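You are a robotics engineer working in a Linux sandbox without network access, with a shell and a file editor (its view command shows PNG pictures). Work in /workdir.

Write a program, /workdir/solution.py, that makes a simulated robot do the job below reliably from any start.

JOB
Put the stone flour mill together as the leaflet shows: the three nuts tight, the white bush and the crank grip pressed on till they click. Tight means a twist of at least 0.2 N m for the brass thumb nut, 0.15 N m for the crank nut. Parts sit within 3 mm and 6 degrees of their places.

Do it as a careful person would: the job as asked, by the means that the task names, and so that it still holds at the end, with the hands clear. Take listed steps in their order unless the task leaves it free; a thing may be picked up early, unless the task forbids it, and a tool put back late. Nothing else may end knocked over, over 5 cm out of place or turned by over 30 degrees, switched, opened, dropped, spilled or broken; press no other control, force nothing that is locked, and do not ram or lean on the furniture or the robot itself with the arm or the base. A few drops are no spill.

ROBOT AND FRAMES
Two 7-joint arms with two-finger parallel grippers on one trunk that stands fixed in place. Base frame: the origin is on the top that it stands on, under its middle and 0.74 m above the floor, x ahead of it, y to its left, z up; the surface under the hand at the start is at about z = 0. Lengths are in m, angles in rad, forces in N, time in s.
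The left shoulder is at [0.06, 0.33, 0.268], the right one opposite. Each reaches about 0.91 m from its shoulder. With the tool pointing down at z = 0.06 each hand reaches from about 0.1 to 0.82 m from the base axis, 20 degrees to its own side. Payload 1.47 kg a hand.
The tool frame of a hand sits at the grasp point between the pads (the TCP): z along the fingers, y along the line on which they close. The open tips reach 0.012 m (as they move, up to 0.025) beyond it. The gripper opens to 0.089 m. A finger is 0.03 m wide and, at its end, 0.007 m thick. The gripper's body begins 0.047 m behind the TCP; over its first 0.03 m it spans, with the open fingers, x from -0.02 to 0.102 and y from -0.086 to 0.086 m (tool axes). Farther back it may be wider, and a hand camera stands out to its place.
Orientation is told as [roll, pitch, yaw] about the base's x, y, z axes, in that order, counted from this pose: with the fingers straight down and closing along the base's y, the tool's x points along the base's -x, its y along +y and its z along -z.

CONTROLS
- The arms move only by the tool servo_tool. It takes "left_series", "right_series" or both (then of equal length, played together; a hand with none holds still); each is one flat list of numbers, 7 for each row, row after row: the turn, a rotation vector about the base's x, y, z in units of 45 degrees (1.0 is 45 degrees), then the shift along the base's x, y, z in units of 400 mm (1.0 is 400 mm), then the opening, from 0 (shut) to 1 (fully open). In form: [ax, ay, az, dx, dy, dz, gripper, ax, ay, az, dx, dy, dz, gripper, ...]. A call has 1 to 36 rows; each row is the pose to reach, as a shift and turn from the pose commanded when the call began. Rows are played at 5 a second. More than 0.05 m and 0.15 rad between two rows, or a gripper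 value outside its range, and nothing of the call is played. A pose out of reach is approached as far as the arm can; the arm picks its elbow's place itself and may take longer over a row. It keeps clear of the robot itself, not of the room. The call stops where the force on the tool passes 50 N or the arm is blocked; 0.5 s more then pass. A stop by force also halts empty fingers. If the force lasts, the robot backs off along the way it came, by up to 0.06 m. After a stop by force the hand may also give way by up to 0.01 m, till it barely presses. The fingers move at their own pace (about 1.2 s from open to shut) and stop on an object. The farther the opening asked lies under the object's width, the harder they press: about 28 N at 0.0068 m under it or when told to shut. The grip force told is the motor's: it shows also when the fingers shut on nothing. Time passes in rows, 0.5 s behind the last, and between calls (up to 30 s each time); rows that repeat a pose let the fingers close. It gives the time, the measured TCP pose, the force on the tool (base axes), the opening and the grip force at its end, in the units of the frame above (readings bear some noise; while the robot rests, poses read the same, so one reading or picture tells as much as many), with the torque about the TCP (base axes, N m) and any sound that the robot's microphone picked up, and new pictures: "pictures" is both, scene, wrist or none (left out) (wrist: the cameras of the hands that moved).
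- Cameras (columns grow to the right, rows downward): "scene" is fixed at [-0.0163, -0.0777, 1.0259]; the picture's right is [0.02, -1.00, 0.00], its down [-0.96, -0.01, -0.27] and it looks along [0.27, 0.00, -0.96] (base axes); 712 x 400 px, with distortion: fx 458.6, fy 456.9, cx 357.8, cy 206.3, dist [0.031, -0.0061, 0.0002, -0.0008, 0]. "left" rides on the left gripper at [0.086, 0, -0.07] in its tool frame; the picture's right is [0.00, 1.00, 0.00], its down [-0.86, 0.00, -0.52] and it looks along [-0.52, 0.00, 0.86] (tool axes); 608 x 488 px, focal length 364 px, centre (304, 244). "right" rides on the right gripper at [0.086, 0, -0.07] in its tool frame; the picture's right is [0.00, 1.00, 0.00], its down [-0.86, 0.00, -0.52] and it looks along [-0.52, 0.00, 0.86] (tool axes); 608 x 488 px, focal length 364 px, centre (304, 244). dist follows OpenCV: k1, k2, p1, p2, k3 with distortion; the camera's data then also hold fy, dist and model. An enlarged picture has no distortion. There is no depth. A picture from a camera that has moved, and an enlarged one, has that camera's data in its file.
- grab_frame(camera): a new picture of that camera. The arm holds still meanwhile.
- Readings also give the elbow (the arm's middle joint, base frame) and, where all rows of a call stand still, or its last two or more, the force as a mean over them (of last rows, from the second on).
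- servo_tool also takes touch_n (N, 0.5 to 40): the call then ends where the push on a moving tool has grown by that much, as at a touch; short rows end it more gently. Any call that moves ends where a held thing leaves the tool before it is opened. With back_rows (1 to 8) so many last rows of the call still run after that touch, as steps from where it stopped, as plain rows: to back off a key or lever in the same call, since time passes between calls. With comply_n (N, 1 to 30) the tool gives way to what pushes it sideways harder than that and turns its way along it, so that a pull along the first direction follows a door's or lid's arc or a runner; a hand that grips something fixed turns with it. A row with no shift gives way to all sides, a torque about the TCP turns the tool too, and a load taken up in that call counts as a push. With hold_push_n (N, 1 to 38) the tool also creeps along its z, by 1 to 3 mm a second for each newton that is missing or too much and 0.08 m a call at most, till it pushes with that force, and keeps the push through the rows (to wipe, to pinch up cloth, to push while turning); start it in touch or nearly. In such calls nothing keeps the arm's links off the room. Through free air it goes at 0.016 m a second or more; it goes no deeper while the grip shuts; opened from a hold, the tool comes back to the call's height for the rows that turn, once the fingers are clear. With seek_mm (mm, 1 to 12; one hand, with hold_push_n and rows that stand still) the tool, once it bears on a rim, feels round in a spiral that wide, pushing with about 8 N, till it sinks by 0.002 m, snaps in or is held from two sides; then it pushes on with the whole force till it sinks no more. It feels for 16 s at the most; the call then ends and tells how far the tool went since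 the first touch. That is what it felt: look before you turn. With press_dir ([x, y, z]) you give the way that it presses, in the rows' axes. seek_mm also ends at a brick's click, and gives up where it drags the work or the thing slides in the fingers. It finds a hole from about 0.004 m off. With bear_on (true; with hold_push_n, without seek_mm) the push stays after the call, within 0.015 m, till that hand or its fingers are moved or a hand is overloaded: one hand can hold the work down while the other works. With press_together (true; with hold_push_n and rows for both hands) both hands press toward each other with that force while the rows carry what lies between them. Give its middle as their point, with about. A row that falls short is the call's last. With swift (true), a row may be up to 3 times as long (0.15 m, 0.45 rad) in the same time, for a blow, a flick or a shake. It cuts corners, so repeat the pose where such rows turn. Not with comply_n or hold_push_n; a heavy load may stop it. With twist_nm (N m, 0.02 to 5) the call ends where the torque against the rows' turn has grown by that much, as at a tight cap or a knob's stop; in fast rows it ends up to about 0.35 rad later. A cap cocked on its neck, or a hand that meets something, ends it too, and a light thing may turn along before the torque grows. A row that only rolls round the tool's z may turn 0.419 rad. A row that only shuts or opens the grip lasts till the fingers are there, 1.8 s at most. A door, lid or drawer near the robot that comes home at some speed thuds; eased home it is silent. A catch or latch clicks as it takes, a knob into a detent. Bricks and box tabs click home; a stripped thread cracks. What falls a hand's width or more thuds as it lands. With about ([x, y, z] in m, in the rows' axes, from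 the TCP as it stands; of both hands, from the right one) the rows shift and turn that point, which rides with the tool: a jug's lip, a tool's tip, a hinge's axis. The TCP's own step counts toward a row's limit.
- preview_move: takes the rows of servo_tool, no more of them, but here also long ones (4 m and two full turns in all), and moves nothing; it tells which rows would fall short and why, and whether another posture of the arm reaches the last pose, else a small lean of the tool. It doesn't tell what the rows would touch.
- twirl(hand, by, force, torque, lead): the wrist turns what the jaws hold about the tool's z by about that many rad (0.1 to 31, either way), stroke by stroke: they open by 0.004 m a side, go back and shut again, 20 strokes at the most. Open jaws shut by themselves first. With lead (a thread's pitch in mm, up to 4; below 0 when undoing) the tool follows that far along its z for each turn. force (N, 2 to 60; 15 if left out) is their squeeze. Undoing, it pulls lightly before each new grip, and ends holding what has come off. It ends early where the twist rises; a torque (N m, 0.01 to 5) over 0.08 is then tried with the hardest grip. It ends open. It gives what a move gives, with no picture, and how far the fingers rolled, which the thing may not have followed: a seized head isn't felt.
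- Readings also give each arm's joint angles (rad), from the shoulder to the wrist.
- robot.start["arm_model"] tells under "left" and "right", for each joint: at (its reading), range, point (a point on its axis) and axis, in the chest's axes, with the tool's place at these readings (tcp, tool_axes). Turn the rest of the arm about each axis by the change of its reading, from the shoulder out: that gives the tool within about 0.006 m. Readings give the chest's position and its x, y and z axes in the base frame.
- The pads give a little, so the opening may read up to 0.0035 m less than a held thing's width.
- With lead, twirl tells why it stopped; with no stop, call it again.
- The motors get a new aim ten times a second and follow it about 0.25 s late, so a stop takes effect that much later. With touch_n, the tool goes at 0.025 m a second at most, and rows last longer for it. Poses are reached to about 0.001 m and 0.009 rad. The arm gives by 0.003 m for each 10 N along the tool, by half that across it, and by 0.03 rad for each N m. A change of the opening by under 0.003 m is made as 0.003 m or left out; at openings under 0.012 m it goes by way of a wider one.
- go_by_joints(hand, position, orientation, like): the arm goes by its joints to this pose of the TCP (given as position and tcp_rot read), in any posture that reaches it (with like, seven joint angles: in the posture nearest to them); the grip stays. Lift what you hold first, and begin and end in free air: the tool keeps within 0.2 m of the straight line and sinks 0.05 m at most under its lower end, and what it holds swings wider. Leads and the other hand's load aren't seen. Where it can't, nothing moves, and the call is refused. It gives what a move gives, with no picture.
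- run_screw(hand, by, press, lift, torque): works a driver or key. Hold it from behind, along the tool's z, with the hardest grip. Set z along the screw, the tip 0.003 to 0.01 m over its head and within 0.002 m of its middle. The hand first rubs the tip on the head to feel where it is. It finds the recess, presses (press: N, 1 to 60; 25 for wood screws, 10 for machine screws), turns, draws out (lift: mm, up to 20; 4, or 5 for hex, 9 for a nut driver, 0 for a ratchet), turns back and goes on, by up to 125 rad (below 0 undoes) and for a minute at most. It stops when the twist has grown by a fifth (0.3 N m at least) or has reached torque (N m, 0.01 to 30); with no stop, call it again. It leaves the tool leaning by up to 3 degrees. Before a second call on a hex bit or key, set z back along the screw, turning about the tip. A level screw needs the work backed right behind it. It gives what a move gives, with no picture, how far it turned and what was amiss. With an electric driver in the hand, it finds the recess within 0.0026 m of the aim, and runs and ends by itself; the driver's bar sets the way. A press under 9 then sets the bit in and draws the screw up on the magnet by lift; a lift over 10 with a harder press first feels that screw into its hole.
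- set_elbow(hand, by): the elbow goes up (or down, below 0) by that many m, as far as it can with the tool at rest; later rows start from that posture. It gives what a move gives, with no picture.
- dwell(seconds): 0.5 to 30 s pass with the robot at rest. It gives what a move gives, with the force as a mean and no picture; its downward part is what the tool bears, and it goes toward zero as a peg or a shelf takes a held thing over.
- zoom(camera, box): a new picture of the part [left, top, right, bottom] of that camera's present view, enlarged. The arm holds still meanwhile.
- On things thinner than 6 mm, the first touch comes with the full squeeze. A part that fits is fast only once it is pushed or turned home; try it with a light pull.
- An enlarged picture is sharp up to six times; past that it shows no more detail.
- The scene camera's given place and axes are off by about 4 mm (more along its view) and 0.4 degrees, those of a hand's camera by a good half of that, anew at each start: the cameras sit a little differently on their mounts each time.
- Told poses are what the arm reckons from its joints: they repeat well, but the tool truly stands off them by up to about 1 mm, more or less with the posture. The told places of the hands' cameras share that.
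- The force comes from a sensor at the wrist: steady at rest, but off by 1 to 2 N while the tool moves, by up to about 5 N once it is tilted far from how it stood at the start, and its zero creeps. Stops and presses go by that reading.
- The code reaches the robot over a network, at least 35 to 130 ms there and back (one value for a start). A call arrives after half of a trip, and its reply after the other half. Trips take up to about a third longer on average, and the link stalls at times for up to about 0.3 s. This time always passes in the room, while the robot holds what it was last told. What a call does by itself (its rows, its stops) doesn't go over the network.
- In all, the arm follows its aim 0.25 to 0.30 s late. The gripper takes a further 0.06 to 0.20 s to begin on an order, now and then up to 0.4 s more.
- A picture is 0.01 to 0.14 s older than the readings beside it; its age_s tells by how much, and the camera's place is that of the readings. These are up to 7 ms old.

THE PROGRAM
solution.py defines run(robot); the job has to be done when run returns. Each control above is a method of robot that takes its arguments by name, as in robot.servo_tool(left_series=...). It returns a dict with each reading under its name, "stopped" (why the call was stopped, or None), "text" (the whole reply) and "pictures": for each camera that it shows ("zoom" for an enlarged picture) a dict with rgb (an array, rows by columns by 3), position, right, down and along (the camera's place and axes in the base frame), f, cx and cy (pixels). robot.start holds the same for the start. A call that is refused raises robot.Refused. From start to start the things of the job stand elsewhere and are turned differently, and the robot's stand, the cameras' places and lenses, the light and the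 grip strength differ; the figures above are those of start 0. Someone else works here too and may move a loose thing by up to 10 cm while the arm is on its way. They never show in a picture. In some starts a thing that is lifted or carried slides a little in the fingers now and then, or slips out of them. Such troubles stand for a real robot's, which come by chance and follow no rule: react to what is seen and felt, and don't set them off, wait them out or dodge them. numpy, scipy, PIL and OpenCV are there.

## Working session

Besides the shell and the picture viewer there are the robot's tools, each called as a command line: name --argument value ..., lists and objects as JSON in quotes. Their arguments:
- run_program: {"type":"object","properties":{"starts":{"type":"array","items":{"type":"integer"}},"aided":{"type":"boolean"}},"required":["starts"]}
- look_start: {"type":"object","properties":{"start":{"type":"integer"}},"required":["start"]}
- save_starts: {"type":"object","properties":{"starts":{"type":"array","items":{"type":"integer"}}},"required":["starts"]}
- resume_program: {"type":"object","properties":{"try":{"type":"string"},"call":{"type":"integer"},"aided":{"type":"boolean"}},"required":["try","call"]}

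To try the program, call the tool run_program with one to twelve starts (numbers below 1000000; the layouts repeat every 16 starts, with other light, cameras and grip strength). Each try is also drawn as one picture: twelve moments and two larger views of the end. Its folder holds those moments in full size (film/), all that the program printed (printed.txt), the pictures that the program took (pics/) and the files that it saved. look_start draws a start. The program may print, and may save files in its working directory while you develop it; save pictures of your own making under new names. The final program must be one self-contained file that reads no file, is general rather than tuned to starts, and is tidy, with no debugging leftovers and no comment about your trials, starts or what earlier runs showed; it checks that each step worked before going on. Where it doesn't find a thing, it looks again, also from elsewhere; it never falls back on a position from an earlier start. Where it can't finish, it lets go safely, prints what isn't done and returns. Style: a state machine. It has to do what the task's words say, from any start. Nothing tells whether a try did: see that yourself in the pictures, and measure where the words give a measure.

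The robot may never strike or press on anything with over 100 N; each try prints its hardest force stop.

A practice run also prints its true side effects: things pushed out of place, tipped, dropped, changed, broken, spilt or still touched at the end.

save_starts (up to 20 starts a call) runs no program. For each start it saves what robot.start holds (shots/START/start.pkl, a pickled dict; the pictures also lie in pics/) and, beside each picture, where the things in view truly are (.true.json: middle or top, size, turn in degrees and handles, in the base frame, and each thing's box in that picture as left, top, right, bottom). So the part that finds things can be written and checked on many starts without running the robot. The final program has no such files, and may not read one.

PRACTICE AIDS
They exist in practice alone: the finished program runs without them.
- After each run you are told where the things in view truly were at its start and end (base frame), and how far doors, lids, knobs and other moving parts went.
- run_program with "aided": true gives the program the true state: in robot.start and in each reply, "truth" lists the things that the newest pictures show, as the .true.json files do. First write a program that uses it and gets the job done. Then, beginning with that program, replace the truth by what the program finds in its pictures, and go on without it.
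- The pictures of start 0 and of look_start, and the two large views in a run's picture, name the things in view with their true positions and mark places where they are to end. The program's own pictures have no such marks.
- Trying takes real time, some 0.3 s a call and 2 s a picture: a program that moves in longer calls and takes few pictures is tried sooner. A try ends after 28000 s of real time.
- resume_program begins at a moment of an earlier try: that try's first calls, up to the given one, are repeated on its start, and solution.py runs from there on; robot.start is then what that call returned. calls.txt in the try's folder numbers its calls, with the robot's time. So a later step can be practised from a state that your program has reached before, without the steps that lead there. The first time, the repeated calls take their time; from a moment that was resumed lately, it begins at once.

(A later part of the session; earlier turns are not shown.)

View /workdir/work/m.png

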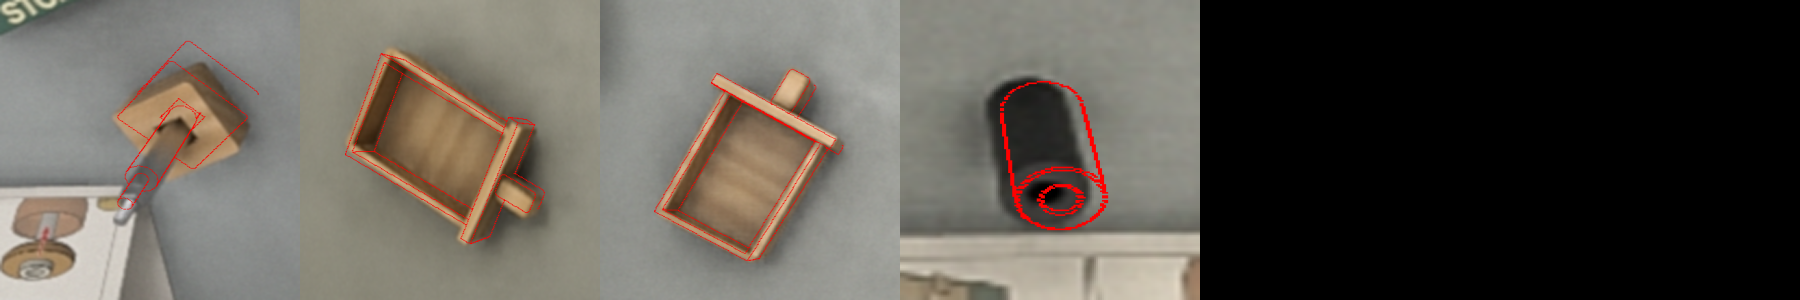

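```bash
cd /workdir/work; wc -l src/*.py; cat src/a_geometry.py src/b_vision.py
```

```text
  271 src/a_geometry.py
  193 src/b_vision.py
  170 src/c_parts.py
  256 src/d_arm.py
  225 src/e_room.py
  209 src/f_find.py
  270 src/g_plan.py
  446 src/h_job.py
    4 src/z_run.py
 2044 total
"""Assembles the stone flour mill as its leaflet shows.

The hand cameras survey the table, a wire model of each part is fitted to close
pictures before it is picked and again before it is fitted, and every fit is felt
and looked at before the state machine goes on to the leaflet's next step.
"""
import collections
import enum
import functools
import itertools
import math
from dataclasses import dataclass, field

import cv2
import numpy as np
from scipy.spatial.transform import Rotation

cv2.setNumThreads(1)
MM = 0.001
TURN = 2 * math.pi
UP = np.array([0.0, 0.0, 1.0])


# ---------------------------------------------------------------- geometry

def wrap(angle, period=TURN):
    """The angle brought into one period around zero."""
    return (angle + period / 2) % period - period / 2


def turned(vector):
    return Rotation.from_rotvec(vector).as_matrix()


def turn_of(matrix):
    return Rotation.from_matrix(matrix).as_rotvec()


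def about_z(angle):
    c, s = math.cos(angle), math.sin(angle)
    return np.array([[c, -s, 0.0], [s, c, 0.0], [0.0, 0.0, 1.0]])


def unit(vectors):
    return vectors / np.maximum(np.linalg.norm(vectors, axis=-1, keepdims=True), 1e-12)


def cross(a, b):
    return np.array([a[1] * b[2] - a[2] * b[1], a[2] * b[0] - a[0] * b[2], a[0] * b[1] - a[1] * b[0]])


def angle_about(axis, a, b):
    """The turn about an axis that takes one direction across it to another."""
    return math.atan2(cross(a, b) @ axis, a @ b)


def apart(a, b):
    """The distance between two points as seen from above."""
    return math.hypot(a[0] - b[0], a[1] - b[1])


class Pose:
    """A rigid placement; `a @ b` chains two, and calling one maps points."""

    def __init__(self, p=(0.0, 0.0, 0.0), R=None):
        self.p = np.array(p, float)
        self.R = np.eye(3) if R is None else np.array(R, float)

    def __matmul__(self, other):
        return Pose(self(other.p), self.R @ other.R)

    def __call__(self, points):
        return np.asarray(points) @ self.R.T + self.p

    @property
    def inverse(self):
        return Pose(-self.R.T @ self.p, self.R.T)

    @property
    def yaw(self):
        """The heading, taken from the y axis."""
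        return math.atan2(-self.R[0, 1], self.R[1, 1])

    @property
    def lean(self):
        """The angle between the z axis and straight up."""
        return math.acos(np.clip(self.R[2, 2], -1, 1))

    def shifted(self, by):
        return Pose(self.p + by, self.R)

    def raised(self, by):
        return Pose(self.p + by * UP, self.R)

    def advanced(self, by):
        return Pose(self.p + by * self.R[:, 2], self.R)

    def angle_to(self, other):
        return math.acos(min(max((np.sum(self.R * other.R) - 1) / 2, -1), 1))

    def spun(self, angle, around=None):
        """Turned about the vertical through a point (its own origin if none is given)."""
        around = self.p if around is None else around
        return Pose(around + about_z(angle) @ (self.p - around), about_z(angle) @ self.R)


def flat(x, y, z=0.0, yaw=0.0):
    return Pose((x, y, z), about_z(yaw))


# ---------------------------------------------------------------- solids (sizes in mm)

def arc(radius, start=0.0, end=360.0, at=(0.0, 0.0), count=None):
    count = count or max(3, round(abs(end - start) / 7.5) + 1)
    angles = np.radians(np.linspace(start, end, count))
    return np.column_stack([at[0] + radius * np.cos(angles), at[1] + radius * np.sin(angles)])


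def hexagon(across_flats):
    return arc(across_flats / math.sqrt(3), 30, 390, count=7)


def rectangle(x0, x1, y0, y1, corner=0.0):
    if not corner:
        return np.array([(x1, y1), (x0, y1), (x0, y0), (x1, y0)], float)
    centres = [(x1 - corner, y1 - corner), (x0 + corner, y1 - corner),
               (x0 + corner, y0 + corner), (x1 - corner, y0 + corner)]
    return np.vstack([arc(corner, 90 * i, 90 * i + 90, c, 5) for i, c in enumerate(centres)])


def along(points, step, closed=True):
    """Evenly spaced points and directions on a polyline."""
    points = np.vstack([points, points[:1]]) if closed else np.asarray(points)
    legs = np.diff(points, axis=0)
    ends = np.concatenate([[0.0], np.cumsum(np.linalg.norm(legs, axis=1))])
    count = max(1, round(ends[-1] / step))
    marks = (np.arange(count) + 0.5) * ends[-1] / count
    leg = np.clip(np.searchsorted(ends, marks) - 1, 0, len(legs) - 1)
    ways = unit(legs[leg])
    return points[leg] + ways * (marks - ends[leg])[:, None], ways


def level(loop, z):
    return np.column_stack([loop, np.full(len(loop), z)])


class Stencil:
    """Tells which points of a plane lie well within an outline that may have holes."""
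    CELL = 0.15 * MM

    def __init__(self, loops):
        self.low = loops[0].min(0) - 3 * self.CELL
        size = np.ceil((loops[0].max(0) - self.low) / self.CELL).astype(int) + 4
        image = np.zeros(size[::-1], np.uint8)
        for i, loop in enumerate(loops):
            corners = np.round(((loop - self.low) / self.CELL - 0.5) * 16).astype(np.int32)
            cv2.fillPoly(image, [corners], int(i == 0), shift=4)
        self.image = cv2.erode(image, np.ones((3, 3), np.uint8)).astype(bool)

    def holds(self, a, b):
        rows, columns = self.image.shape
        i = np.clip((b - self.low[1]) / self.CELL, 0, rows - 1).astype(np.int32)
        j = np.clip((a - self.low[0]) / self.CELL, 0, columns - 1).astype(np.int32)
        return self.image[i, j]


class Lathe:
    """A solid of revolution: a closed profile of (radius, height), anticlockwise."""

    def __init__(self, profile, at=(0.0, 0.0)):
        self.profile = np.array(profile, float) * MM
        self.at = np.array([at[0], at[1], 0.0]) * MM
        section = self.profile.copy()
        section[section[:, 0] == 0, 0] = -MM
        self.stencil = Stencil([section])
        radius = self.profile[:, 0].max()
        self.low = self.at + (-radius, -radius, self.profile[:, 1].min())
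        self.high = self.at + (radius, radius, self.profile[:, 1].max())

    def holds(self, points):
        q = points - self.at
        return self.stencil.holds(np.hypot(q[..., 0], q[..., 1]), q[..., 2])

    def edges(self, eye, step):
        eye = eye - self.at
        bearing, distance = math.atan2(eye[1], eye[0]), math.hypot(eye[0], eye[1])
        for (r0, z0), (r1, z1) in zip(self.profile, np.roll(self.profile, -1, axis=0)):
            if r0 > 0:
                angles = np.linspace(0, TURN, max(12, round(TURN * r0 / step)), endpoint=False)
                c, s = np.cos(angles), np.sin(angles)
                yield self.at + level(np.column_stack([c, s]) * r0, z0), level(np.column_stack([-s, c]), 0.0)
            if r0 > 0 and z1 - z0 > 2 * MM:
                grazing = (r0 + (r1 - r0) / (z1 - z0) * (eye[2] - z0)) / max(distance, 1e-9)
                for side in (-1, 1) if abs(grazing) < 1 else ():
                    angle = bearing + side * math.acos(grazing)
                    c, s = math.cos(angle), math.sin(angle)
                    yield along(self.at + [(r0 * c, r0 * s, z0), (r1 * c, r1 * s, z1)], step, False)


class Prism:
    """An outline with holes, drawn out between two heights."""

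    def __init__(self, loops, z0, z1):
        self.loops = [np.array(loop, float) * MM for loop in loops]
        self.stencil = Stencil(self.loops)
        self.low = np.append(self.loops[0].min(0), z0 * MM)
        self.high = np.append(self.loops[0].max(0), z1 * MM)

    def holds(self, points):
        between = (points[..., 2] > self.low[2] + 0.1 * MM) & (points[..., 2] < self.high[2] - 0.1 * MM)
        return between & self.stencil.holds(points[..., 0], points[..., 1])

    def edges(self, eye, step):
        for loop in self.loops:
            yield along(level(loop, self.low[2]), step)
            yield along(level(loop, self.high[2]), step)
            if len(loop) <= 7:
                for x, y in loop[:6]:
                    yield along(np.array([(x, y, self.low[2]), (x, y, self.high[2])]), step, False)


class Wire:
    """A line on a surface, with no body of its own."""

    def __init__(self, points, closed=True):
        self.points, self.closed = np.array(points, float) * MM, closed
        self.low, self.high = self.points.min(0), self.points.max(0)

    def holds(self, points):
        return np.zeros(points.shape[:-1], bool)

    def edges(self, eye, step):
        yield along(self.points, step, self.closed)


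class Box:
    """A plain body that hides and obstructs, but has no edges to fit."""

    def __init__(self, x0, x1, y0, y1, z0, z1):
        self.low, self.high = np.sort(np.array([(x0, y0, z0), (x1, y1, z1)], float) * MM, axis=0)

    def holds(self, points):
        return np.ones(points.shape[:-1], bool)


def block(x0, x1, y0, y1, z0, z1):
    return Prism([rectangle(x0, x1, y0, y1)], z0, z1)


def tube(inner, outer, z0, z1, bevel=0.0, at=(0.0, 0.0)):
    """A tube or rod whose top is bevelled on the outside."""
    top = [(outer, z1 - bevel), (outer - bevel, z1)] if bevel else [(outer, z1)]
    return Lathe([(inner, z0), (outer, z0), *top, (inner, z1)], at)


def hidden(points, eye, bodies):
    """Which points are out of an eye's sight behind bodies, each a (solids, pose) pair."""
    out = np.zeros(len(points), bool)
    for solids, pose in bodies:
        local = pose.inverse(points)
        ways = unit(pose.inverse(eye) - local)
        slope = 1 / np.where(np.abs(ways) < 1e-9, 1e-9, ways)
        for solid in solids:
            a, b = (solid.low - local) * slope, (solid.high - local) * slope
            enter, leave = np.maximum(np.minimum(a, b).max(1), 0.3 * MM), np.maximum(a, b).min(1)
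            i = np.flatnonzero((leave > enter) & ~out)
            if len(i):
                share = np.linspace(0, 1, 40) ** 1.4
                depth = enter[i, None] + (leave - enter)[i, None] * share
                out[i] = solid.holds(local[i, None] + depth[..., None] * ways[i, None]).any(1)
    return out


# ---------------------------------------------------------------- fitting models to pictures

class View:
    """A picture with its camera, and the bodies that ride in front of that camera."""

    def __init__(self, picture, pose, bodies=()):
        self.pose = pose
        self.rgb = np.ascontiguousarray(picture["rgb"], np.uint8)
        self.f = float(picture["f"])
        self.centre = np.array([picture["cx"], picture["cy"]], float) - 0.5
        self.size = np.array(self.rgb.shape[1::-1])
        self.bodies = list(bodies)

    def project(self, points):
        q = (np.asarray(points) - self.pose.p) @ self.pose.R
        return q[..., :2] * (self.f / np.maximum(q[..., 2:], 1e-3)) + self.centre

    def rays(self, pixels):
        q = (np.asarray(pixels, float) - self.centre) / self.f
        return np.concatenate([q, np.ones_like(q[..., :1])], -1) @ self.pose.R.T

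    def on_level(self, pixels, z):
        rays = self.rays(pixels)
        return self.pose.p + rays * ((z - self.pose.p[2]) / np.minimum(rays[..., 2:], -1e-6))

    def shows(self, pixels, margin=3):
        return np.all((pixels >= margin) & (pixels < self.size - 1 - margin), axis=-1)

    def cut(self, points, margin):
        """The part of the picture round some points."""
        pixels, pad = self.project(points), margin / abs(self.grain(np.mean(points, axis=0)))
        low = np.clip(pixels.min(0) - pad, 0, self.size - 16).astype(int)
        high = np.clip(pixels.max(0) + pad, low + 16, self.size).astype(int)
        cx, cy = self.centre + 0.5 - low
        return View({"rgb": self.rgb[low[1]:high[1], low[0]:high[0]], "f": self.f, "cx": cx, "cy": cy},
                    self.pose, self.bodies)

    def grain(self, point):
        """The width of a pixel at a point."""
        return float((point - self.pose.p) @ self.pose.R[:, 2]) / self.f


def sampled(image, pixels):
    grid = np.asarray(pixels, np.float32)
    values = cv2.remap(image, grid.reshape(len(grid), -1, 2), None, cv2.INTER_LINEAR,
                       borderMode=cv2.BORDER_REPLICATE)
    return values.reshape(grid.shape[:-1] + image.shape[2:])


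class Edges:
    """How sharply a picture changes across any line, with soft shading taken out."""

    def __init__(self, rgb, blur):
        tone = np.log(rgb.astype(np.float32) + 40)
        band = cv2.GaussianBlur(tone, (0, 0), blur) - cv2.GaussianBlur(tone, (0, 0), 3 * blur)
        self.gx, self.gy = (cv2.Sobel(band, -1, *d, scale=blur / 8) for d in ((1, 0), (0, 1)))
        noise = float(np.median(np.linalg.norm(self.gx[::4, ::4], axis=-1)))
        self.faint = max(3.5 * noise, 0.008)

    def across(self, pixels, normals):
        change = sampled(self.gx, pixels) * normals[..., :1] + sampled(self.gy, pixels) * normals[..., 1:]
        return np.linalg.norm(change, axis=-1) / self.faint

    def fan(self, count):
        """The clearness (0 to 1) of edges at every pixel, for so many directions of the normal."""
        xx, yy, xy = (np.einsum("ijk,ijk->ij", a, b) / self.faint ** 2
                      for a, b in ((self.gx, self.gx), (self.gy, self.gy), (self.gx, self.gy)))
        layers = []
        for angle in np.arange(count) * math.pi / count:
            c, s = math.cos(angle), math.sin(angle)
            across = c * c * xx + s * s * yy + 2 * c * s * xy
            strength = np.sqrt(np.maximum(2 * across - xx - yy, 0))
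            layers.append(strength / (strength + 2.0))
        return np.array(layers, np.float32)


@dataclass
class Freedom:
    """How far a pose may be off: shifts and turns along three axes, to search and to trust."""
    search: tuple
    spread: tuple
    turns: tuple = ((0.0, 0.0, 0.0),)
    axes: np.ndarray = field(default_factory=lambda: np.eye(3))


@dataclass
class Fit:
    pose: Pose
    share: float
    count: int


def contour(solids, pose, view, step, bodies=()):
    """The model's edge points in sight: their places, pixels and normals in the picture."""
    pieces = [piece for solid in solids for piece in solid.edges(pose.inverse(view.pose.p), step)]
    points = pose(np.vstack([piece[0] for piece in pieces]))
    ways = np.vstack([piece[1] for piece in pieces]) @ pose.R.T
    pixels = view.project(points)
    runs = view.project(points + 0.1 * MM * ways) - pixels
    keep = view.shows(pixels) & (np.linalg.norm(runs, axis=1) > 0.02 * MM / view.grain(pose.p))
    keep[keep] = ~hidden(points[keep], view.pose.p, [(solids, pose), *bodies, *view.bodies])
    return points[keep], pixels[keep], unit(runs[keep])[:, ::-1] * (1, -1)


def flow(view, points, directions):
    """How the pixels of points move per metre along directions."""
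    still = view.project(points)
    return np.stack([(view.project(points + 1e-5 * d) - still) / 1e-5 for d in directions], axis=-1)


def extent(solids):
    low, high = np.min([s.low for s in solids], 0), np.max([s.high for s in solids], 0)
    return (low + high) / 2, float(np.linalg.norm(high - low)) / 2


def search_pose(solids, pose, view, freedom, bodies, cell):
    """The pose, out of a grid of shifts and the given turns, that the picture's edges bear out best."""
    middle, radius = extent(solids)
    shrink = min(1.0, view.grain(pose(middle)) / (0.7 * cell))
    size = np.maximum(np.round(view.size * shrink).astype(int), 8)
    fan = Edges(cv2.resize(view.rgb, tuple(size), interpolation=cv2.INTER_AREA), 1.0).fan(8)
    ranges = [np.arange(-round(r / cell), round(r / cell) + 1) * cell for r in freedom.search]
    shifts = np.stack(np.meshgrid(*ranges), -1).reshape(-1, 3)
    best = (-1.0, pose)
    for turn in freedom.turns:
        R = turned(freedom.axes @ turn) @ pose.R
        trial = Pose(pose(middle) - R @ middle, R)
        points, pixels, normals = contour(solids, trial, view, max(radius / 14, MM), bodies)
        if len(points) < 12:
            continue
        layer = np.round(np.arctan2(normals[:, 1], normals[:, 0]) * 8 / math.pi).astype(int) % 8
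        moves = flow(view, points, freedom.axes.T)
        for chunk in np.array_split(shifts, len(shifts) // 800 + 1):
            at = ((pixels[..., None] + moves @ chunk.T + 0.5) * (size / view.size)[:, None]).astype(np.int32)
            rows, columns = np.clip(at[:, 1], 0, size[1] - 1), np.clip(at[:, 0], 0, size[0] - 1)
            scores = fan[layer[:, None], rows, columns].mean(0)
            if scores.max() > best[0]:
                best = (scores.max(), trial.shifted(freedom.axes @ chunk[scores.argmax()]))
    return best[1]


def nearest_edges(edges, pixels, normals, reach):
    """For each point, the offset (pixels) to the likeliest edge across it, and that edge's clearness."""
    offsets = np.arange(-math.ceil(reach) - 1, math.ceil(reach) + 1.1, 0.5)
    strength = edges.across(pixels[:, None] + offsets[:, None] * normals[:, None], normals[:, None])
    before, here, after = strength[:, :-2], strength[:, 1:-1], strength[:, 2:]
    peaks = (here >= before) & (here > after)
    worth = peaks * here / (here + 2.0) * np.exp(-(offsets[1:-1] / reach) ** 2)
    i, j = np.arange(len(pixels)), worth.argmax(1)
    bend = np.minimum(before[i, j] - 2 * here[i, j] + after[i, j], -1e-6)
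    fine = np.clip(0.5 * (before[i, j] - after[i, j]) / bend, -0.5, 0.5)
    return offsets[j + 1] + 0.5 * fine, peaks[i, j] * here[i, j] ** 2 / (here[i, j] ** 2 + 1)


def fit_model(solids, pose, views, freedom, bodies=(), pivot=None):
    """Fits a model's edges to pictures, from a guess that may be off by the given freedom."""
    middle, radius = extent(solids)
    pivot = middle if pivot is None else pivot
    if any(freedom.search) or len(freedom.turns) > 1:
        pose = search_pose(solids, pose, views[0], freedom, bodies, max(0.5 * MM, views[0].grain(pose.p)))
    guess = pose
    spread = np.maximum(np.array(freedom.spread, float), 1e-7)
    maps = [Edges(view.rgb, float(np.clip(0.1 * MM / view.grain(pose(middle)), 0.8, 1.4))) for view in views]
    share, count = 0.0, 0
    for reach in (0.8 * MM, 0.6 * MM, 0.4 * MM, 0.3 * MM, 0.25 * MM, 0.25 * MM):
        rows, misses, weights, hits = [], [], [], []
        for view, edges in zip(views, maps):
            points, pixels, normals = contour(solids, pose, view, max(radius / 35, 0.4 * MM), bodies)
            if len(points) < 12:
                continue
            grain = view.grain(pose(middle))
            span = max(reach / grain, 1.5)
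            offsets, clearness = nearest_edges(edges, pixels, normals, span)
            levers = points - pose(pivot)
            motions = [*freedom.axes.T, *(np.cross(axis, levers) for axis in freedom.axes.T)]
            rows.append(np.einsum("nk,nkj->nj", normals, flow(view, points, motions)))
            misses.append(offsets)
            scatter = max(0.5, 0.04 * MM / grain) * math.sqrt(max(len(points) / 40, 1))
            weights.append(clearness / (1 + (2.5 * offsets / span) ** 2) / scatter ** 2)
            hits.append((clearness > 0.5) & (np.abs(offsets) < 0.7 * span))
        if not rows:
            return Fit(guess, 0.0, 0)
        J, miss, weight, hit = map(np.concatenate, (rows, misses, weights, hits))
        off = np.concatenate([pose(pivot) - guess(pivot), turn_of(pose.R @ guess.R.T)])
        off = (off.reshape(2, 3) @ freedom.axes).ravel()
        step = np.linalg.solve(J.T @ (J * weight[:, None]) + np.diag(spread ** -2),
                               J.T @ (weight * miss) - off / spread ** 2)
        R = turned(freedom.axes @ step[3:]) @ pose.R
        pose = Pose(pose(pivot) + freedom.axes @ step[:3] - R @ pivot, R)
        share, count = float(hit.mean()), len(hit)
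    return Fit(pose, share, count)
```

```bash
cd /workdir/work; cat src/c_parts.py
```

```text
# ---------------------------------------------------------------- the kit (sizes in mm)

SIXTH = TURN / 6
THREAD = 1 * MM
ALL_ROUND = tuple(range(0, 360, 15))


class Hold:
    """Where the jaws can take an upright part: its width there, the place of their tips, their headings."""

    def __init__(self, width, tips, at=(0, 0), headings=ALL_ROUND):
        self.width, self.spot, self.headings = width * MM, np.array([*at, tips]) * MM, np.radians(headings)
        self.opening = self.width + min(16 * MM, 2 * self.width + 8 * MM)


class Kind:
    """A sort of part: its shape upright on its foot, its colour against the table's (lightness, red and blue on a
    log scale, and how much they vary), its holds (the first is the one for fitting it), and the turn after
    which it looks the same (none if it is round)."""

    def __init__(self, name, solids, colour, holds, period=0.0):
        self.name, self.solids, self.holds, self.period = name, solids, holds, period
        self.colour, gloss = np.array(colour[:3]), colour[3]
        self.shades = np.array([0.2 * gloss, *(0.025 + 0.1 * gloss * np.abs(self.colour[1:]))])
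        self.low = np.min([solid.low for solid in solids], axis=0)
        self.high = np.max([solid.high for solid in solids], axis=0)
        self.middle, self.height = (self.low + self.high) / 2, self.high[2]
        self.corners = np.array(list(itertools.product(*zip(self.low, self.high))))


def ring(outer, height, bevel, inner, lead_in):
    return Lathe([(inner, 0), (outer, 0), (outer, height - bevel), (outer - bevel, height),
                  (inner + lead_in, height), (inner, height - lead_in)])


def knob(radius, height):
    return Lathe([(0, 0), (7, 0), (7, 5), (radius, 5), (radius, height - 0.9), (radius - 0.9, height), (0, height)])


def base_solids():
    return [Prism([rectangle(-72, 72, -45, 45, 8)], 0, 46), Prism([rectangle(-71, 71, -44, 44, 7)], 46, 47),
            tube(0, 26.1, 47, 51, 1.2), tube(0, 3.9, 51, 81.5, 1.2),
            *(tube(0, 2.95, 47, 119.3, 1.0, (x, 0)) for x in (-54, 54)),
            Wire([(-29.8, -45.02, 3), (29.8, -45.02, 3), (29.8, -45.02, 39), (-29.8, -45.02, 39)])]


def drawer_solids():
    """The origin lies where the front plate meets the box."""
    return [Prism([rectangle(-27.3, 27.3, 0, 77.2), rectangle(-24.2, 24.2, 0.01, 74.1)], 0, 27.3),
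            block(-24.2, 24.2, 0, 74.1, 0, 3.2), block(-33.6, 33.6, -5.8, 0, 0, 32.6),
            Prism([rectangle(-5.8, 5.8, -27.7, -5.8, 2)], 6, 25.3)]


def runner_solids():
    return [Lathe([(10.5, 0), (23.7, 0), (23.7, 19), (22.7, 20), (10.5, 20)]),
            Prism([arc(10.45), hexagon(12.3)], 10, 20), tube(4.2, 10.45, 0, 10),
            *(Wire(level(arc(2.9, at=at), 20)) for at in arc(14.4, 0, 300, count=6))]


def bridge_solids():
    half = np.vstack([[(38, -10.9), (65.2, -12.5), (65.2, 12.5), (38, 10.9)], arc(29.8, 21.5, 158.5, count=24)])
    return [Prism([np.vstack([half, -half]), arc(16.5), arc(3.8, at=(54, 0)), arc(3.8, at=(-54, 0))], 0, 7.5)]


def crank_solids():
    outline = np.vstack([arc(11.9, 34.3, 325.7, count=40), arc(9, -132, 132, (72, 0), 34)])
    return [Prism([outline, hexagon(10.5)], 0, 7.7), tube(0, 3, 7.7, 25.3, 0.9, (72, 0))]


def shaft_solids():
    return [Prism([hexagon(11.5)], 1, 10), tube(0, 7, 10, 93.1), Prism([hexagon(10)], 93.1, 99.2),
            Prism([hexagon(8.4)], 100.5, 100.7), tube(0, 3, 100.7, 114.7, 1.0)]


def hopper_solids():
    return [Lathe([(12.5, 0), (15.5, 0), (15.5, 5), (18, 5), (29.6, 36), (29.6, 56), (27.6, 56), (26.6, 55),
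                   (26.6, 36), (12.5, 5)])]


def plug(bore, stem, step, flange, height):
    return Lathe([(bore, 0), (stem, 0), (stem, step), (flange, step), (flange, height - 0.85),
                  (flange - 0.85, height), (bore, height)])


def grip_solids():
    return [Lathe([(3.2, 0), (8.9, 0), (10.85, 1.9), (10.85, 19.2), (12.3, 28), (10.8, 35), (6.1, 37.5), (0, 37.5),
                   (0, 20), (3.2, 20)])]


ACROSS, LENGTHWISE, SLANTING = (0, 180), (90, 270), (-35, 35, 145, 215)
PIN = (72, 0)
GREEN, WOOD, BLACK, STEEL = (-0.4, -0.1, 0.01, 1), (-0.05, 0.19, -0.2, 1.3), (-0.7, 0, 0.01, 1.3), (-0.1, 0, 0, 1.6)
BASE = Kind("base", base_solids(), GREEN, [Hold(7.8, 55, headings=ACROSS + SLANTING)], TURN)
CORK = Kind("cork pad", [ring(23.7, 8, 0.5, 4.25, 1)], (-0.24, 0.31, -0.32, 1), [Hold(47.2, 1.5)])
DRAWER = Kind("drawer", drawer_solids(), WOOD, [Hold(11.6, 7, (0, -23), LENGTHWISE), Hold(54.6, 8, (0, 35), LENGTHWISE),
                                                Hold(3.1, 10, (0, 75.6), ACROSS)], TURN)
SPRING = Kind("spring", [tube(4.9, 6.6, 1.3, 14.8)], STEEL, [Hold(14, 3)])
BED = Kind("bed stone", [ring(23.7, 16, 0.9, 7.9, 1)], (-0.35, 0.01, 0, 1), [Hold(48, 3)])
RUNNER = Kind("runner stone", runner_solids(), (0.12, 0.11, -0.14, 1), [Hold(48, 4)], SIXTH)
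PILLAR = Kind("pillar", [ring(8.75, 53, 0.5, 3.5, 0.7)], BLACK, [Hold(18, 30)])
CASING = Kind("casing", [ring(29.7, 53, 0.7, 26.7, 0.7)], (-0.35, 0, 0, 1.3), [Hold(59.6, 30)])
BRIDGE = Kind("bridge", bridge_solids(), GREEN, [Hold(59, 1.3, headings=ACROSS), Hold(59, 1.3, headings=SLANTING)],
              TURN / 2)
NUT = Kind("brass nut", [knob(12.35, 17)], (-0.1, 0.38, -0.55, 3), [Hold(25.4, 6)])
HOPPER = Kind("hopper", hopper_solids(), (-1.0, 0.52, -0.44, 2), [Hold(59.8, 37)])
SHAFT = Kind("shaft", shaft_solids(), STEEL, [Hold(14, 77)], SIXTH)
LID = Kind("lid", [Lathe([(9.4, 0), (26, 0), (26, 6), (29.7, 6), (29.7, 13.1), (28.9, 13.9), (10.3, 13.9),
                          (9.4, 13)])], WOOD, [Hold(59, 7)])
BUSH = Kind("bush", [plug(7.3, 9, 7.5, 13.25, 15.9)], (0.32, 0.02, -0.01, 1), [Hold(26.8, 9)])
CRANK = Kind("crank", crank_solids(), GREEN, [Hold(13.8, 1.3, (29, 0), ACROSS), Hold(24, 1.3, headings=SLANTING)], TURN)
WASHER = Kind("washer", [ring(10.55, 4.8, 0.4, 3.45, 0.6)], (0.2, 0.01, 0.01, 2), [Hold(21.2, 0.9)])
CRANK_NUT = Kind("crank nut", [knob(13.3, 17.2)], BLACK, [Hold(27.2, 6)])
GRIP = Kind("crank grip", grip_solids(), WOOD, [Hold(24.6, 20)])
HOLDER = Kind("shaft in its holder", [Prism([rectangle(-24, 24, -24, 24, 2), rectangle(-8, 8, -8, 8)], 0, 31.5),
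                                      tube(0, 7, 31.5, 98), tube(0, 3, 98, 119.7)], WOOD, [], TURN / 4)


class State(enum.Enum):
    SURVEY = "look over the table and find the parts"
    CHOOSE = "work out what is to be done next"
    LOCATE = "look at a part from close by"
    SEARCH = "look for a part that is not where it was"
    GRASP = "pick it up"
    SET_DOWN = "put it on a free spot of the table"
    ALIGN = "bring it over the mill and measure both"
    INSERT = "lower it to its seat"
    SLIDE = "push the drawer in"
    CHECK = "let go and see that it sits"
    TIGHTEN = "turn a nut tight"
    PRESS = "press the bush home"
    SQUEEZE = "squeeze the grip home"
    FINISH = "set the crank as the leaflet shows it"
    RECOVER = "get clear after trouble"
    LEAVE = "take the hands away and report"


class Step:
    """One part's fitting. Its seat lies in the frame of the part it ends on (the height in that of the base);
    it meets the part it slips over at the entry height, is set with so much push (N),
    and may rest proud of its seat until it is made fast."""

    def __init__(self, kind, at, entry, onto=BASE, over=None, push=12.0, fasten=None, proud=0.0, twist=0.0):
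        self.kind, self.at, self.entry, self.proud = kind, np.array(at) * MM, entry * MM, proud * MM
        self.onto, self.over, self.push, self.fasten, self.twist = onto, over or onto, push, fasten, twist
        self.period = SIXTH if kind is CRANK else kind.period


LEAFLET = [
    Step(CORK, (0, 0, 51), 81.5),
    Step(DRAWER, (0, -45, 5), 5, push=6),
    Step(SPRING, (0, 0, 59), 81.5),
    Step(BED, (0, 0, 59), 78),
    Step(RUNNER, (0, 0, 75.5), 81.5),
    Step(PILLAR, (54, 0, 47), 119),
    Step(PILLAR, (-54, 0, 47), 119),
    Step(CASING, (0, 0, 47), 95.5),
    Step(BRIDGE, (0, 0, 100), 119),
    Step(NUT, (54, 0, 107.5), 119, fasten=State.TIGHTEN, proud=6.5, twist=0.2),
    Step(NUT, (-54, 0, 107.5), 119, fasten=State.TIGHTEN, proud=6.5, twist=0.2),
    Step(HOPPER, (0, 0, 102.3), 107.5, BRIDGE),
    Step(SHAFT, (0, 0, 83.4), 95.5, RUNNER),
    Step(LID, (0, 0, 152.3), 158.3, HOPPER),
    Step(BUSH, (0, 0, 158.3), 176.5, LID, SHAFT, fasten=State.PRESS, proud=1.2),
    Step(CRANK, (0, 0, 176.3), 183, SHAFT, push=5),
    Step(WASHER, (0, 0, 184.2), 198, SHAFT),
    Step(CRANK_NUT, (0, 0, 188.6), 198, SHAFT, fasten=State.TIGHTEN, proud=5.8, twist=0.15),
    Step(GRIP, (*PIN, 184.2), 201.6, CRANK, push=2.5, fasten=State.SQUEEZE, proud=1.5),
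]
```

```bash
cd /workdir/work; cat src/f_find.py
```

```text
# ---------------------------------------------------------------- finding things on the table

CLUTTER_TOP = 0.27


def tones(view):
    """A picture's lightness and hue on a log scale, and where it is even."""
    tone = cv2.GaussianBlur(np.log(view.rgb.astype(np.float32) + 20), (0, 0), 0.9)
    light = tone.mean(axis=2)
    slope = np.hypot(*(cv2.Sobel(light, -1, *d, scale=1 / 8) for d in ((1, 0), (0, 1))))
    return light, tone - light[..., None], slope < 0.012 + 2.2 * np.percentile(slope[::4, ::4], 30)


def patches(mask):
    """The connected patches of a mask, as labels and the size of each."""
    _, labels, stats, _ = cv2.connectedComponentsWithStats(mask.astype(np.uint8), connectivity=4)
    return labels, stats[:, cv2.CC_STAT_AREA] * (np.arange(len(stats)) > 0)


def table_grey(views):
    """The table's lightness and hue as one camera shows them: those of the largest even, grey patch."""
    greys = []
    for light, hue, even in map(tones, views):
        labels, sizes = patches(even & (light > 4.2) & (np.abs(hue).max(axis=2) < 0.16))
        patch = labels == sizes.argmax()
        greys.append([np.median(light[patch]), *np.median(hue[patch], axis=0)])
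    return np.median(greys, axis=0)


class Shot:
    """A wide view of the table: where it shows bare table, and all colours as they differ from the table's.
    The robot's own links, given as points, are never taken for table."""

    def __init__(self, view, grey, links=()):
        light, hue, even = tones(view)
        light, hue = light - grey[0], hue - grey[1:].astype(np.float32)
        plain = (even & (np.linalg.norm(hue, axis=2) < 0.025) & (light > -0.7) & (light < 0.35)).astype(np.uint8)
        for point in links:
            if view.grain(point) > 0.05 / view.f:
                cv2.circle(plain, np.round(view.project(point)).astype(int).tolist(), int(0.07 / view.grain(point)), 0, -1)
        grain = view.pose.p[2] / view.f
        gap = cv2.getStructuringElement(cv2.MORPH_ELLIPSE, (1 + 2 * round(5 * MM / grain),) * 2)
        labels, sizes = patches(cv2.morphologyEx(plain, cv2.MORPH_OPEN, gap))
        self.view, self.bare = view, (sizes * grain ** 2 > 0.004)[labels].astype(np.uint8)
        light -= np.median(light[self.bare > 0]) if self.bare.any() else 0.0
        self.colours = np.dstack([light, hue[..., 0], hue[..., 2]]).astype(np.float16)

    def colour_of(self, thing):
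        pixels = self.view.project(thing.corners)
        low, high = np.maximum(pixels.min(0), 0), np.minimum(pixels.max(0), self.view.size - 1)
        grid = np.stack(np.meshgrid(*np.linspace(low, high, 22).T), -1).reshape(-1, 2)
        on_it = hidden(self.view.on_level(grid, -MM), self.view.pose.p, [(thing.kind.solids, thing.pose)])
        columns, rows = np.round(grid[on_it] if on_it.any() else grid).astype(int).T
        return np.median(self.colours[rows, columns].astype(float), axis=0)

    def sight_of(self, thing):
        """The share of a part that is in the picture and clear of the fingers."""
        points, view = np.vstack([thing.corners, (thing.corners + thing.middle) / 2]), self.view
        return np.mean(view.shows(view.project(points), 0) & ~hidden(points, view.pose.p, view.bodies))

    def forget(self, thing):
        """Counts a part, with the shadow round it, as bare table."""
        for outline in outlines(thing.kind, thing.pose, self.view.project):
            cv2.fillPoly(self.bare, [outline], 1)
            cv2.polylines(self.bare, [outline], True, 1, max(1, int(0.018 / self.view.grain(thing.pose.p))))


def outlines(kind, pose, project):
    """Polygons that together cover a part in a picture or on a map."""
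    for solid in kind.solids:
        if not isinstance(solid, Wire):
            pixels = np.round(project(pose(solid_points(solid)))).astype(np.int32)
            is_plate = isinstance(solid, Prism) and solid.high[2] < 0.01 and abs(pose.R[2, 2]) > 0.9
            yield from np.split(pixels, 2) if is_plate else [cv2.convexHull(pixels)]


class Chart:
    """A grid over the table; rows run along y and columns along x."""

    def __init__(self, cell, low=(-0.04, -0.84), high=(0.84, 0.84)):
        self.cell, self.low = cell, np.array(low[:2])
        self.size = np.round((np.array(high[:2]) - self.low) / cell).astype(int).tolist()

    def place(self, columns, rows):
        return self.low[0] + self.cell * columns, self.low[1] + self.cell * rows

    def empty(self, shots, z):
        """Where, at this height, some picture sees through to bare table."""
        corners = np.array([(0, 0), (1, 0), (1, 1), (0, 1)], np.float32)
        empty = np.zeros(self.size[::-1], np.uint8)
        for shot in shots:
            view = shot.view
            if view.pose.p[2] > z + 0.02:
                pixels = (view.size * (0.3 + 0.4 * corners)).astype(np.float32)
                cells = (view.on_level(pixels, z)[:, :2] - self.low) / self.cell
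                warp = cv2.getPerspectiveTransform(pixels, cells.astype(np.float32))
                empty |= cv2.warpPerspective(shot.bare, warp, self.size, flags=cv2.INTER_NEAREST)
        return empty


def rests(kind, fallen):
    """How a part may lie on the table: as it is laid out or, if it has fallen, any way."""
    attitudes, fallen = [np.eye(3)], fallen and kind not in (BASE, HOLDER)
    if kind is GRIP or (fallen and kind.height > 0.3 * (kind.high - kind.low)[1]):
        attitudes.append(turned((0.0, math.pi / 2 - 0.048 * (kind is GRIP), 0.0)))
    if fallen:
        attitudes.append(turned((0.0, math.pi, 0.0)))
    return [resting(kind, R) for R in attitudes]


def turn_period(thing):
    """The turn about the vertical after which a part looks the same; none if it always does."""
    return thing.kind.period if abs(thing.pose.R[2, 2]) > 0.9 else TURN


def candidates(kind, rest, shots, chart, count):
    """The places where an island in the bare table has about the outline of this part."""
    period = turn_period(Thing(kind, rest))
    filled = 1 - chart.empty(shots, np.median(rest(part_points(kind))[:, 2]) / 2 + Thing(kind, rest).middle[2] / 3).astype(np.float32)
    half = int((extent(kind.solids)[1] + 0.016) / chart.cell)
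    yaws = np.arange(0, period - 0.01, TURN / 24) if period > SIXTH else [0.0]
    scores = []
    for yaw in yaws:
        shape = np.zeros((2 * half + 1,) * 2, np.uint8)
        for outline in outlines(kind, flat(0, 0, 0, yaw) @ rest, lambda points: points[:, :2] / chart.cell + half):
            cv2.fillPoly(shape, [outline], 1)
        outside = cv2.distanceTransform(1 - shape, cv2.DIST_L2, 3) * chart.cell
        core, rim = outside <= 2.5 * MM, (outside > 6 * MM) & (outside < 14 * MM)
        scores.append(cv2.filter2D(filled, -1, (core / core.sum() - rim / rim.sum()).astype(np.float32)))
    which, score = np.argmax(scores, axis=0), np.max(scores, axis=0)
    for _ in range(count):
        _, peak, _, (column, row) = cv2.minMaxLoc(score)
        if peak < 0.3:
            break
        cv2.circle(score, (column, row), int(0.016 / chart.cell), 0.0, -1)
        yield peak, flat(*chart.place(column, row), 0, yaws[which[row, column]]) @ rest


def likeness(thing, shots):
    """Sets a candidate's place right, and tells how well the nearest pictures bear out its edges and colour."""
    kind = thing.kind
    shots = sorted((shot for shot in shots if shot.sight_of(thing) > 0.4),
                   key=lambda shot: np.linalg.norm(thing.middle - shot.view.pose.p) - shot.sight_of(thing))[:4]

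    def off_colour():
        misses = [np.linalg.norm((shot.colour_of(thing) - kind.colour) / kind.shades) for shot in shots]
        return np.percentile(misses, 25) if shots else math.inf

    if off_colour() > 4:
        return 0.0
    turns = np.radians(range(-12, 13, 3) if turn_period(thing) > SIXTH else (0,))
    spread = (5 * MM, 5 * MM, 0, 0, 0, 0.1 * (len(turns) > 1))
    freedom = Freedom((9 * MM, 9 * MM, 0), spread, [(0, 0, turn) for turn in turns])
    views = [shot.view.cut(thing.corners, 0.02) for shot in shots]
    poses = [search_pose(kind.solids, thing.pose, view, freedom, (), view.grain(thing.pose.p)) for view in views]
    middles = np.array([pose(kind.middle) for pose in poses])
    scatter = np.linalg.norm(middles - np.median(middles, axis=0), axis=1)
    fit = fit_model(kind.solids, poses[scatter.argmin()], views, Freedom((0, 0, 0), spread))
    thing.pose = fit.pose
    thing.dbg = (fit.share, off_colour(), np.median(scatter) / MM, len(shots))
    return fit.share - 0.15 * max(off_colour() - 1, 0) - 0.02 * np.median(scatter) / MM - 0.15 / len(views)


def overlap(a, b):
    points = [np.vstack([thing.pose(part_points(thing.kind)), thing.middle * (1, 1, 0)]) for thing in (a, b)]
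    return min(clearance(points[0], b.columns), clearance(points[1], a.columns)) < -4 * MM


def find_parts(wanted, shots, chart, known=(), fallen=False):
    """The likeliest place of each wanted part, leaving out what stands where known things do."""
    found = []
    for kind in dict.fromkeys(wanted):
        for rest in rests(kind, fallen):
            for shape, pose in candidates(kind, rest, shots, chart, int(8 + 0.2 / extent(kind.solids)[1])):
                thing = Thing(kind, pose)
                if not any(overlap(thing, other) for other in known):
                    found.append((likeness(thing, shots) + 0.5 * shape, thing)); thing.shape = shape; thing.score = found[-1][0]
    things, wanted = [], list(wanted)
    find_parts.found = found
    for score, thing in sorted(found, key=lambda pair: -pair[0]):
        if score > 0.7 and thing.kind in wanted and not any(overlap(thing, other) for other in things):
            wanted.remove(thing.kind)
            things.append(thing)
    return things


def map_room(room, shots):
    """Notes the bare table, and everything else that the pictures can't see through as columns of clutter."""
    chart = Chart(8 * MM)
    for shot, thing in itertools.product(shots, room.things):
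        shot.forget(thing)
    labels, sizes = patches(chart.empty(shots, 0.0))
    x, y = chart.place(*np.meshgrid(*map(np.arange, chart.size)))
    room.floor = np.stack([x, y, 0 * x], axis=-1)[::2, ::2][((labels == sizes.argmax()) & (x > 0.1))[::2, ::2]]
    standing, heights = x > 0.06, np.zeros_like(x)
    for foot in (np.zeros(2), *(arm.shoulder for arm in room.arms)):
        standing &= np.hypot(x - foot[0], y - foot[1]) > 0.11
    for z in np.arange(4 * MM, CLUTTER_TOP, 0.02):
        standing &= chart.empty(shots, z) == 0
        heights[standing] = z + 0.02
    room.clutter = []
    for i, strip in enumerate(heights.T):
        for top, cells in itertools.groupby(enumerate(strip), key=lambda cell: cell[1]):
            rows = [row for row, _ in cells]
            if top:
                half = np.array([1, len(rows)]) * chart.cell / 2
                room.clutter.append(column(*chart.place(i, np.mean(rows)), top, half=tuple(half)))
```

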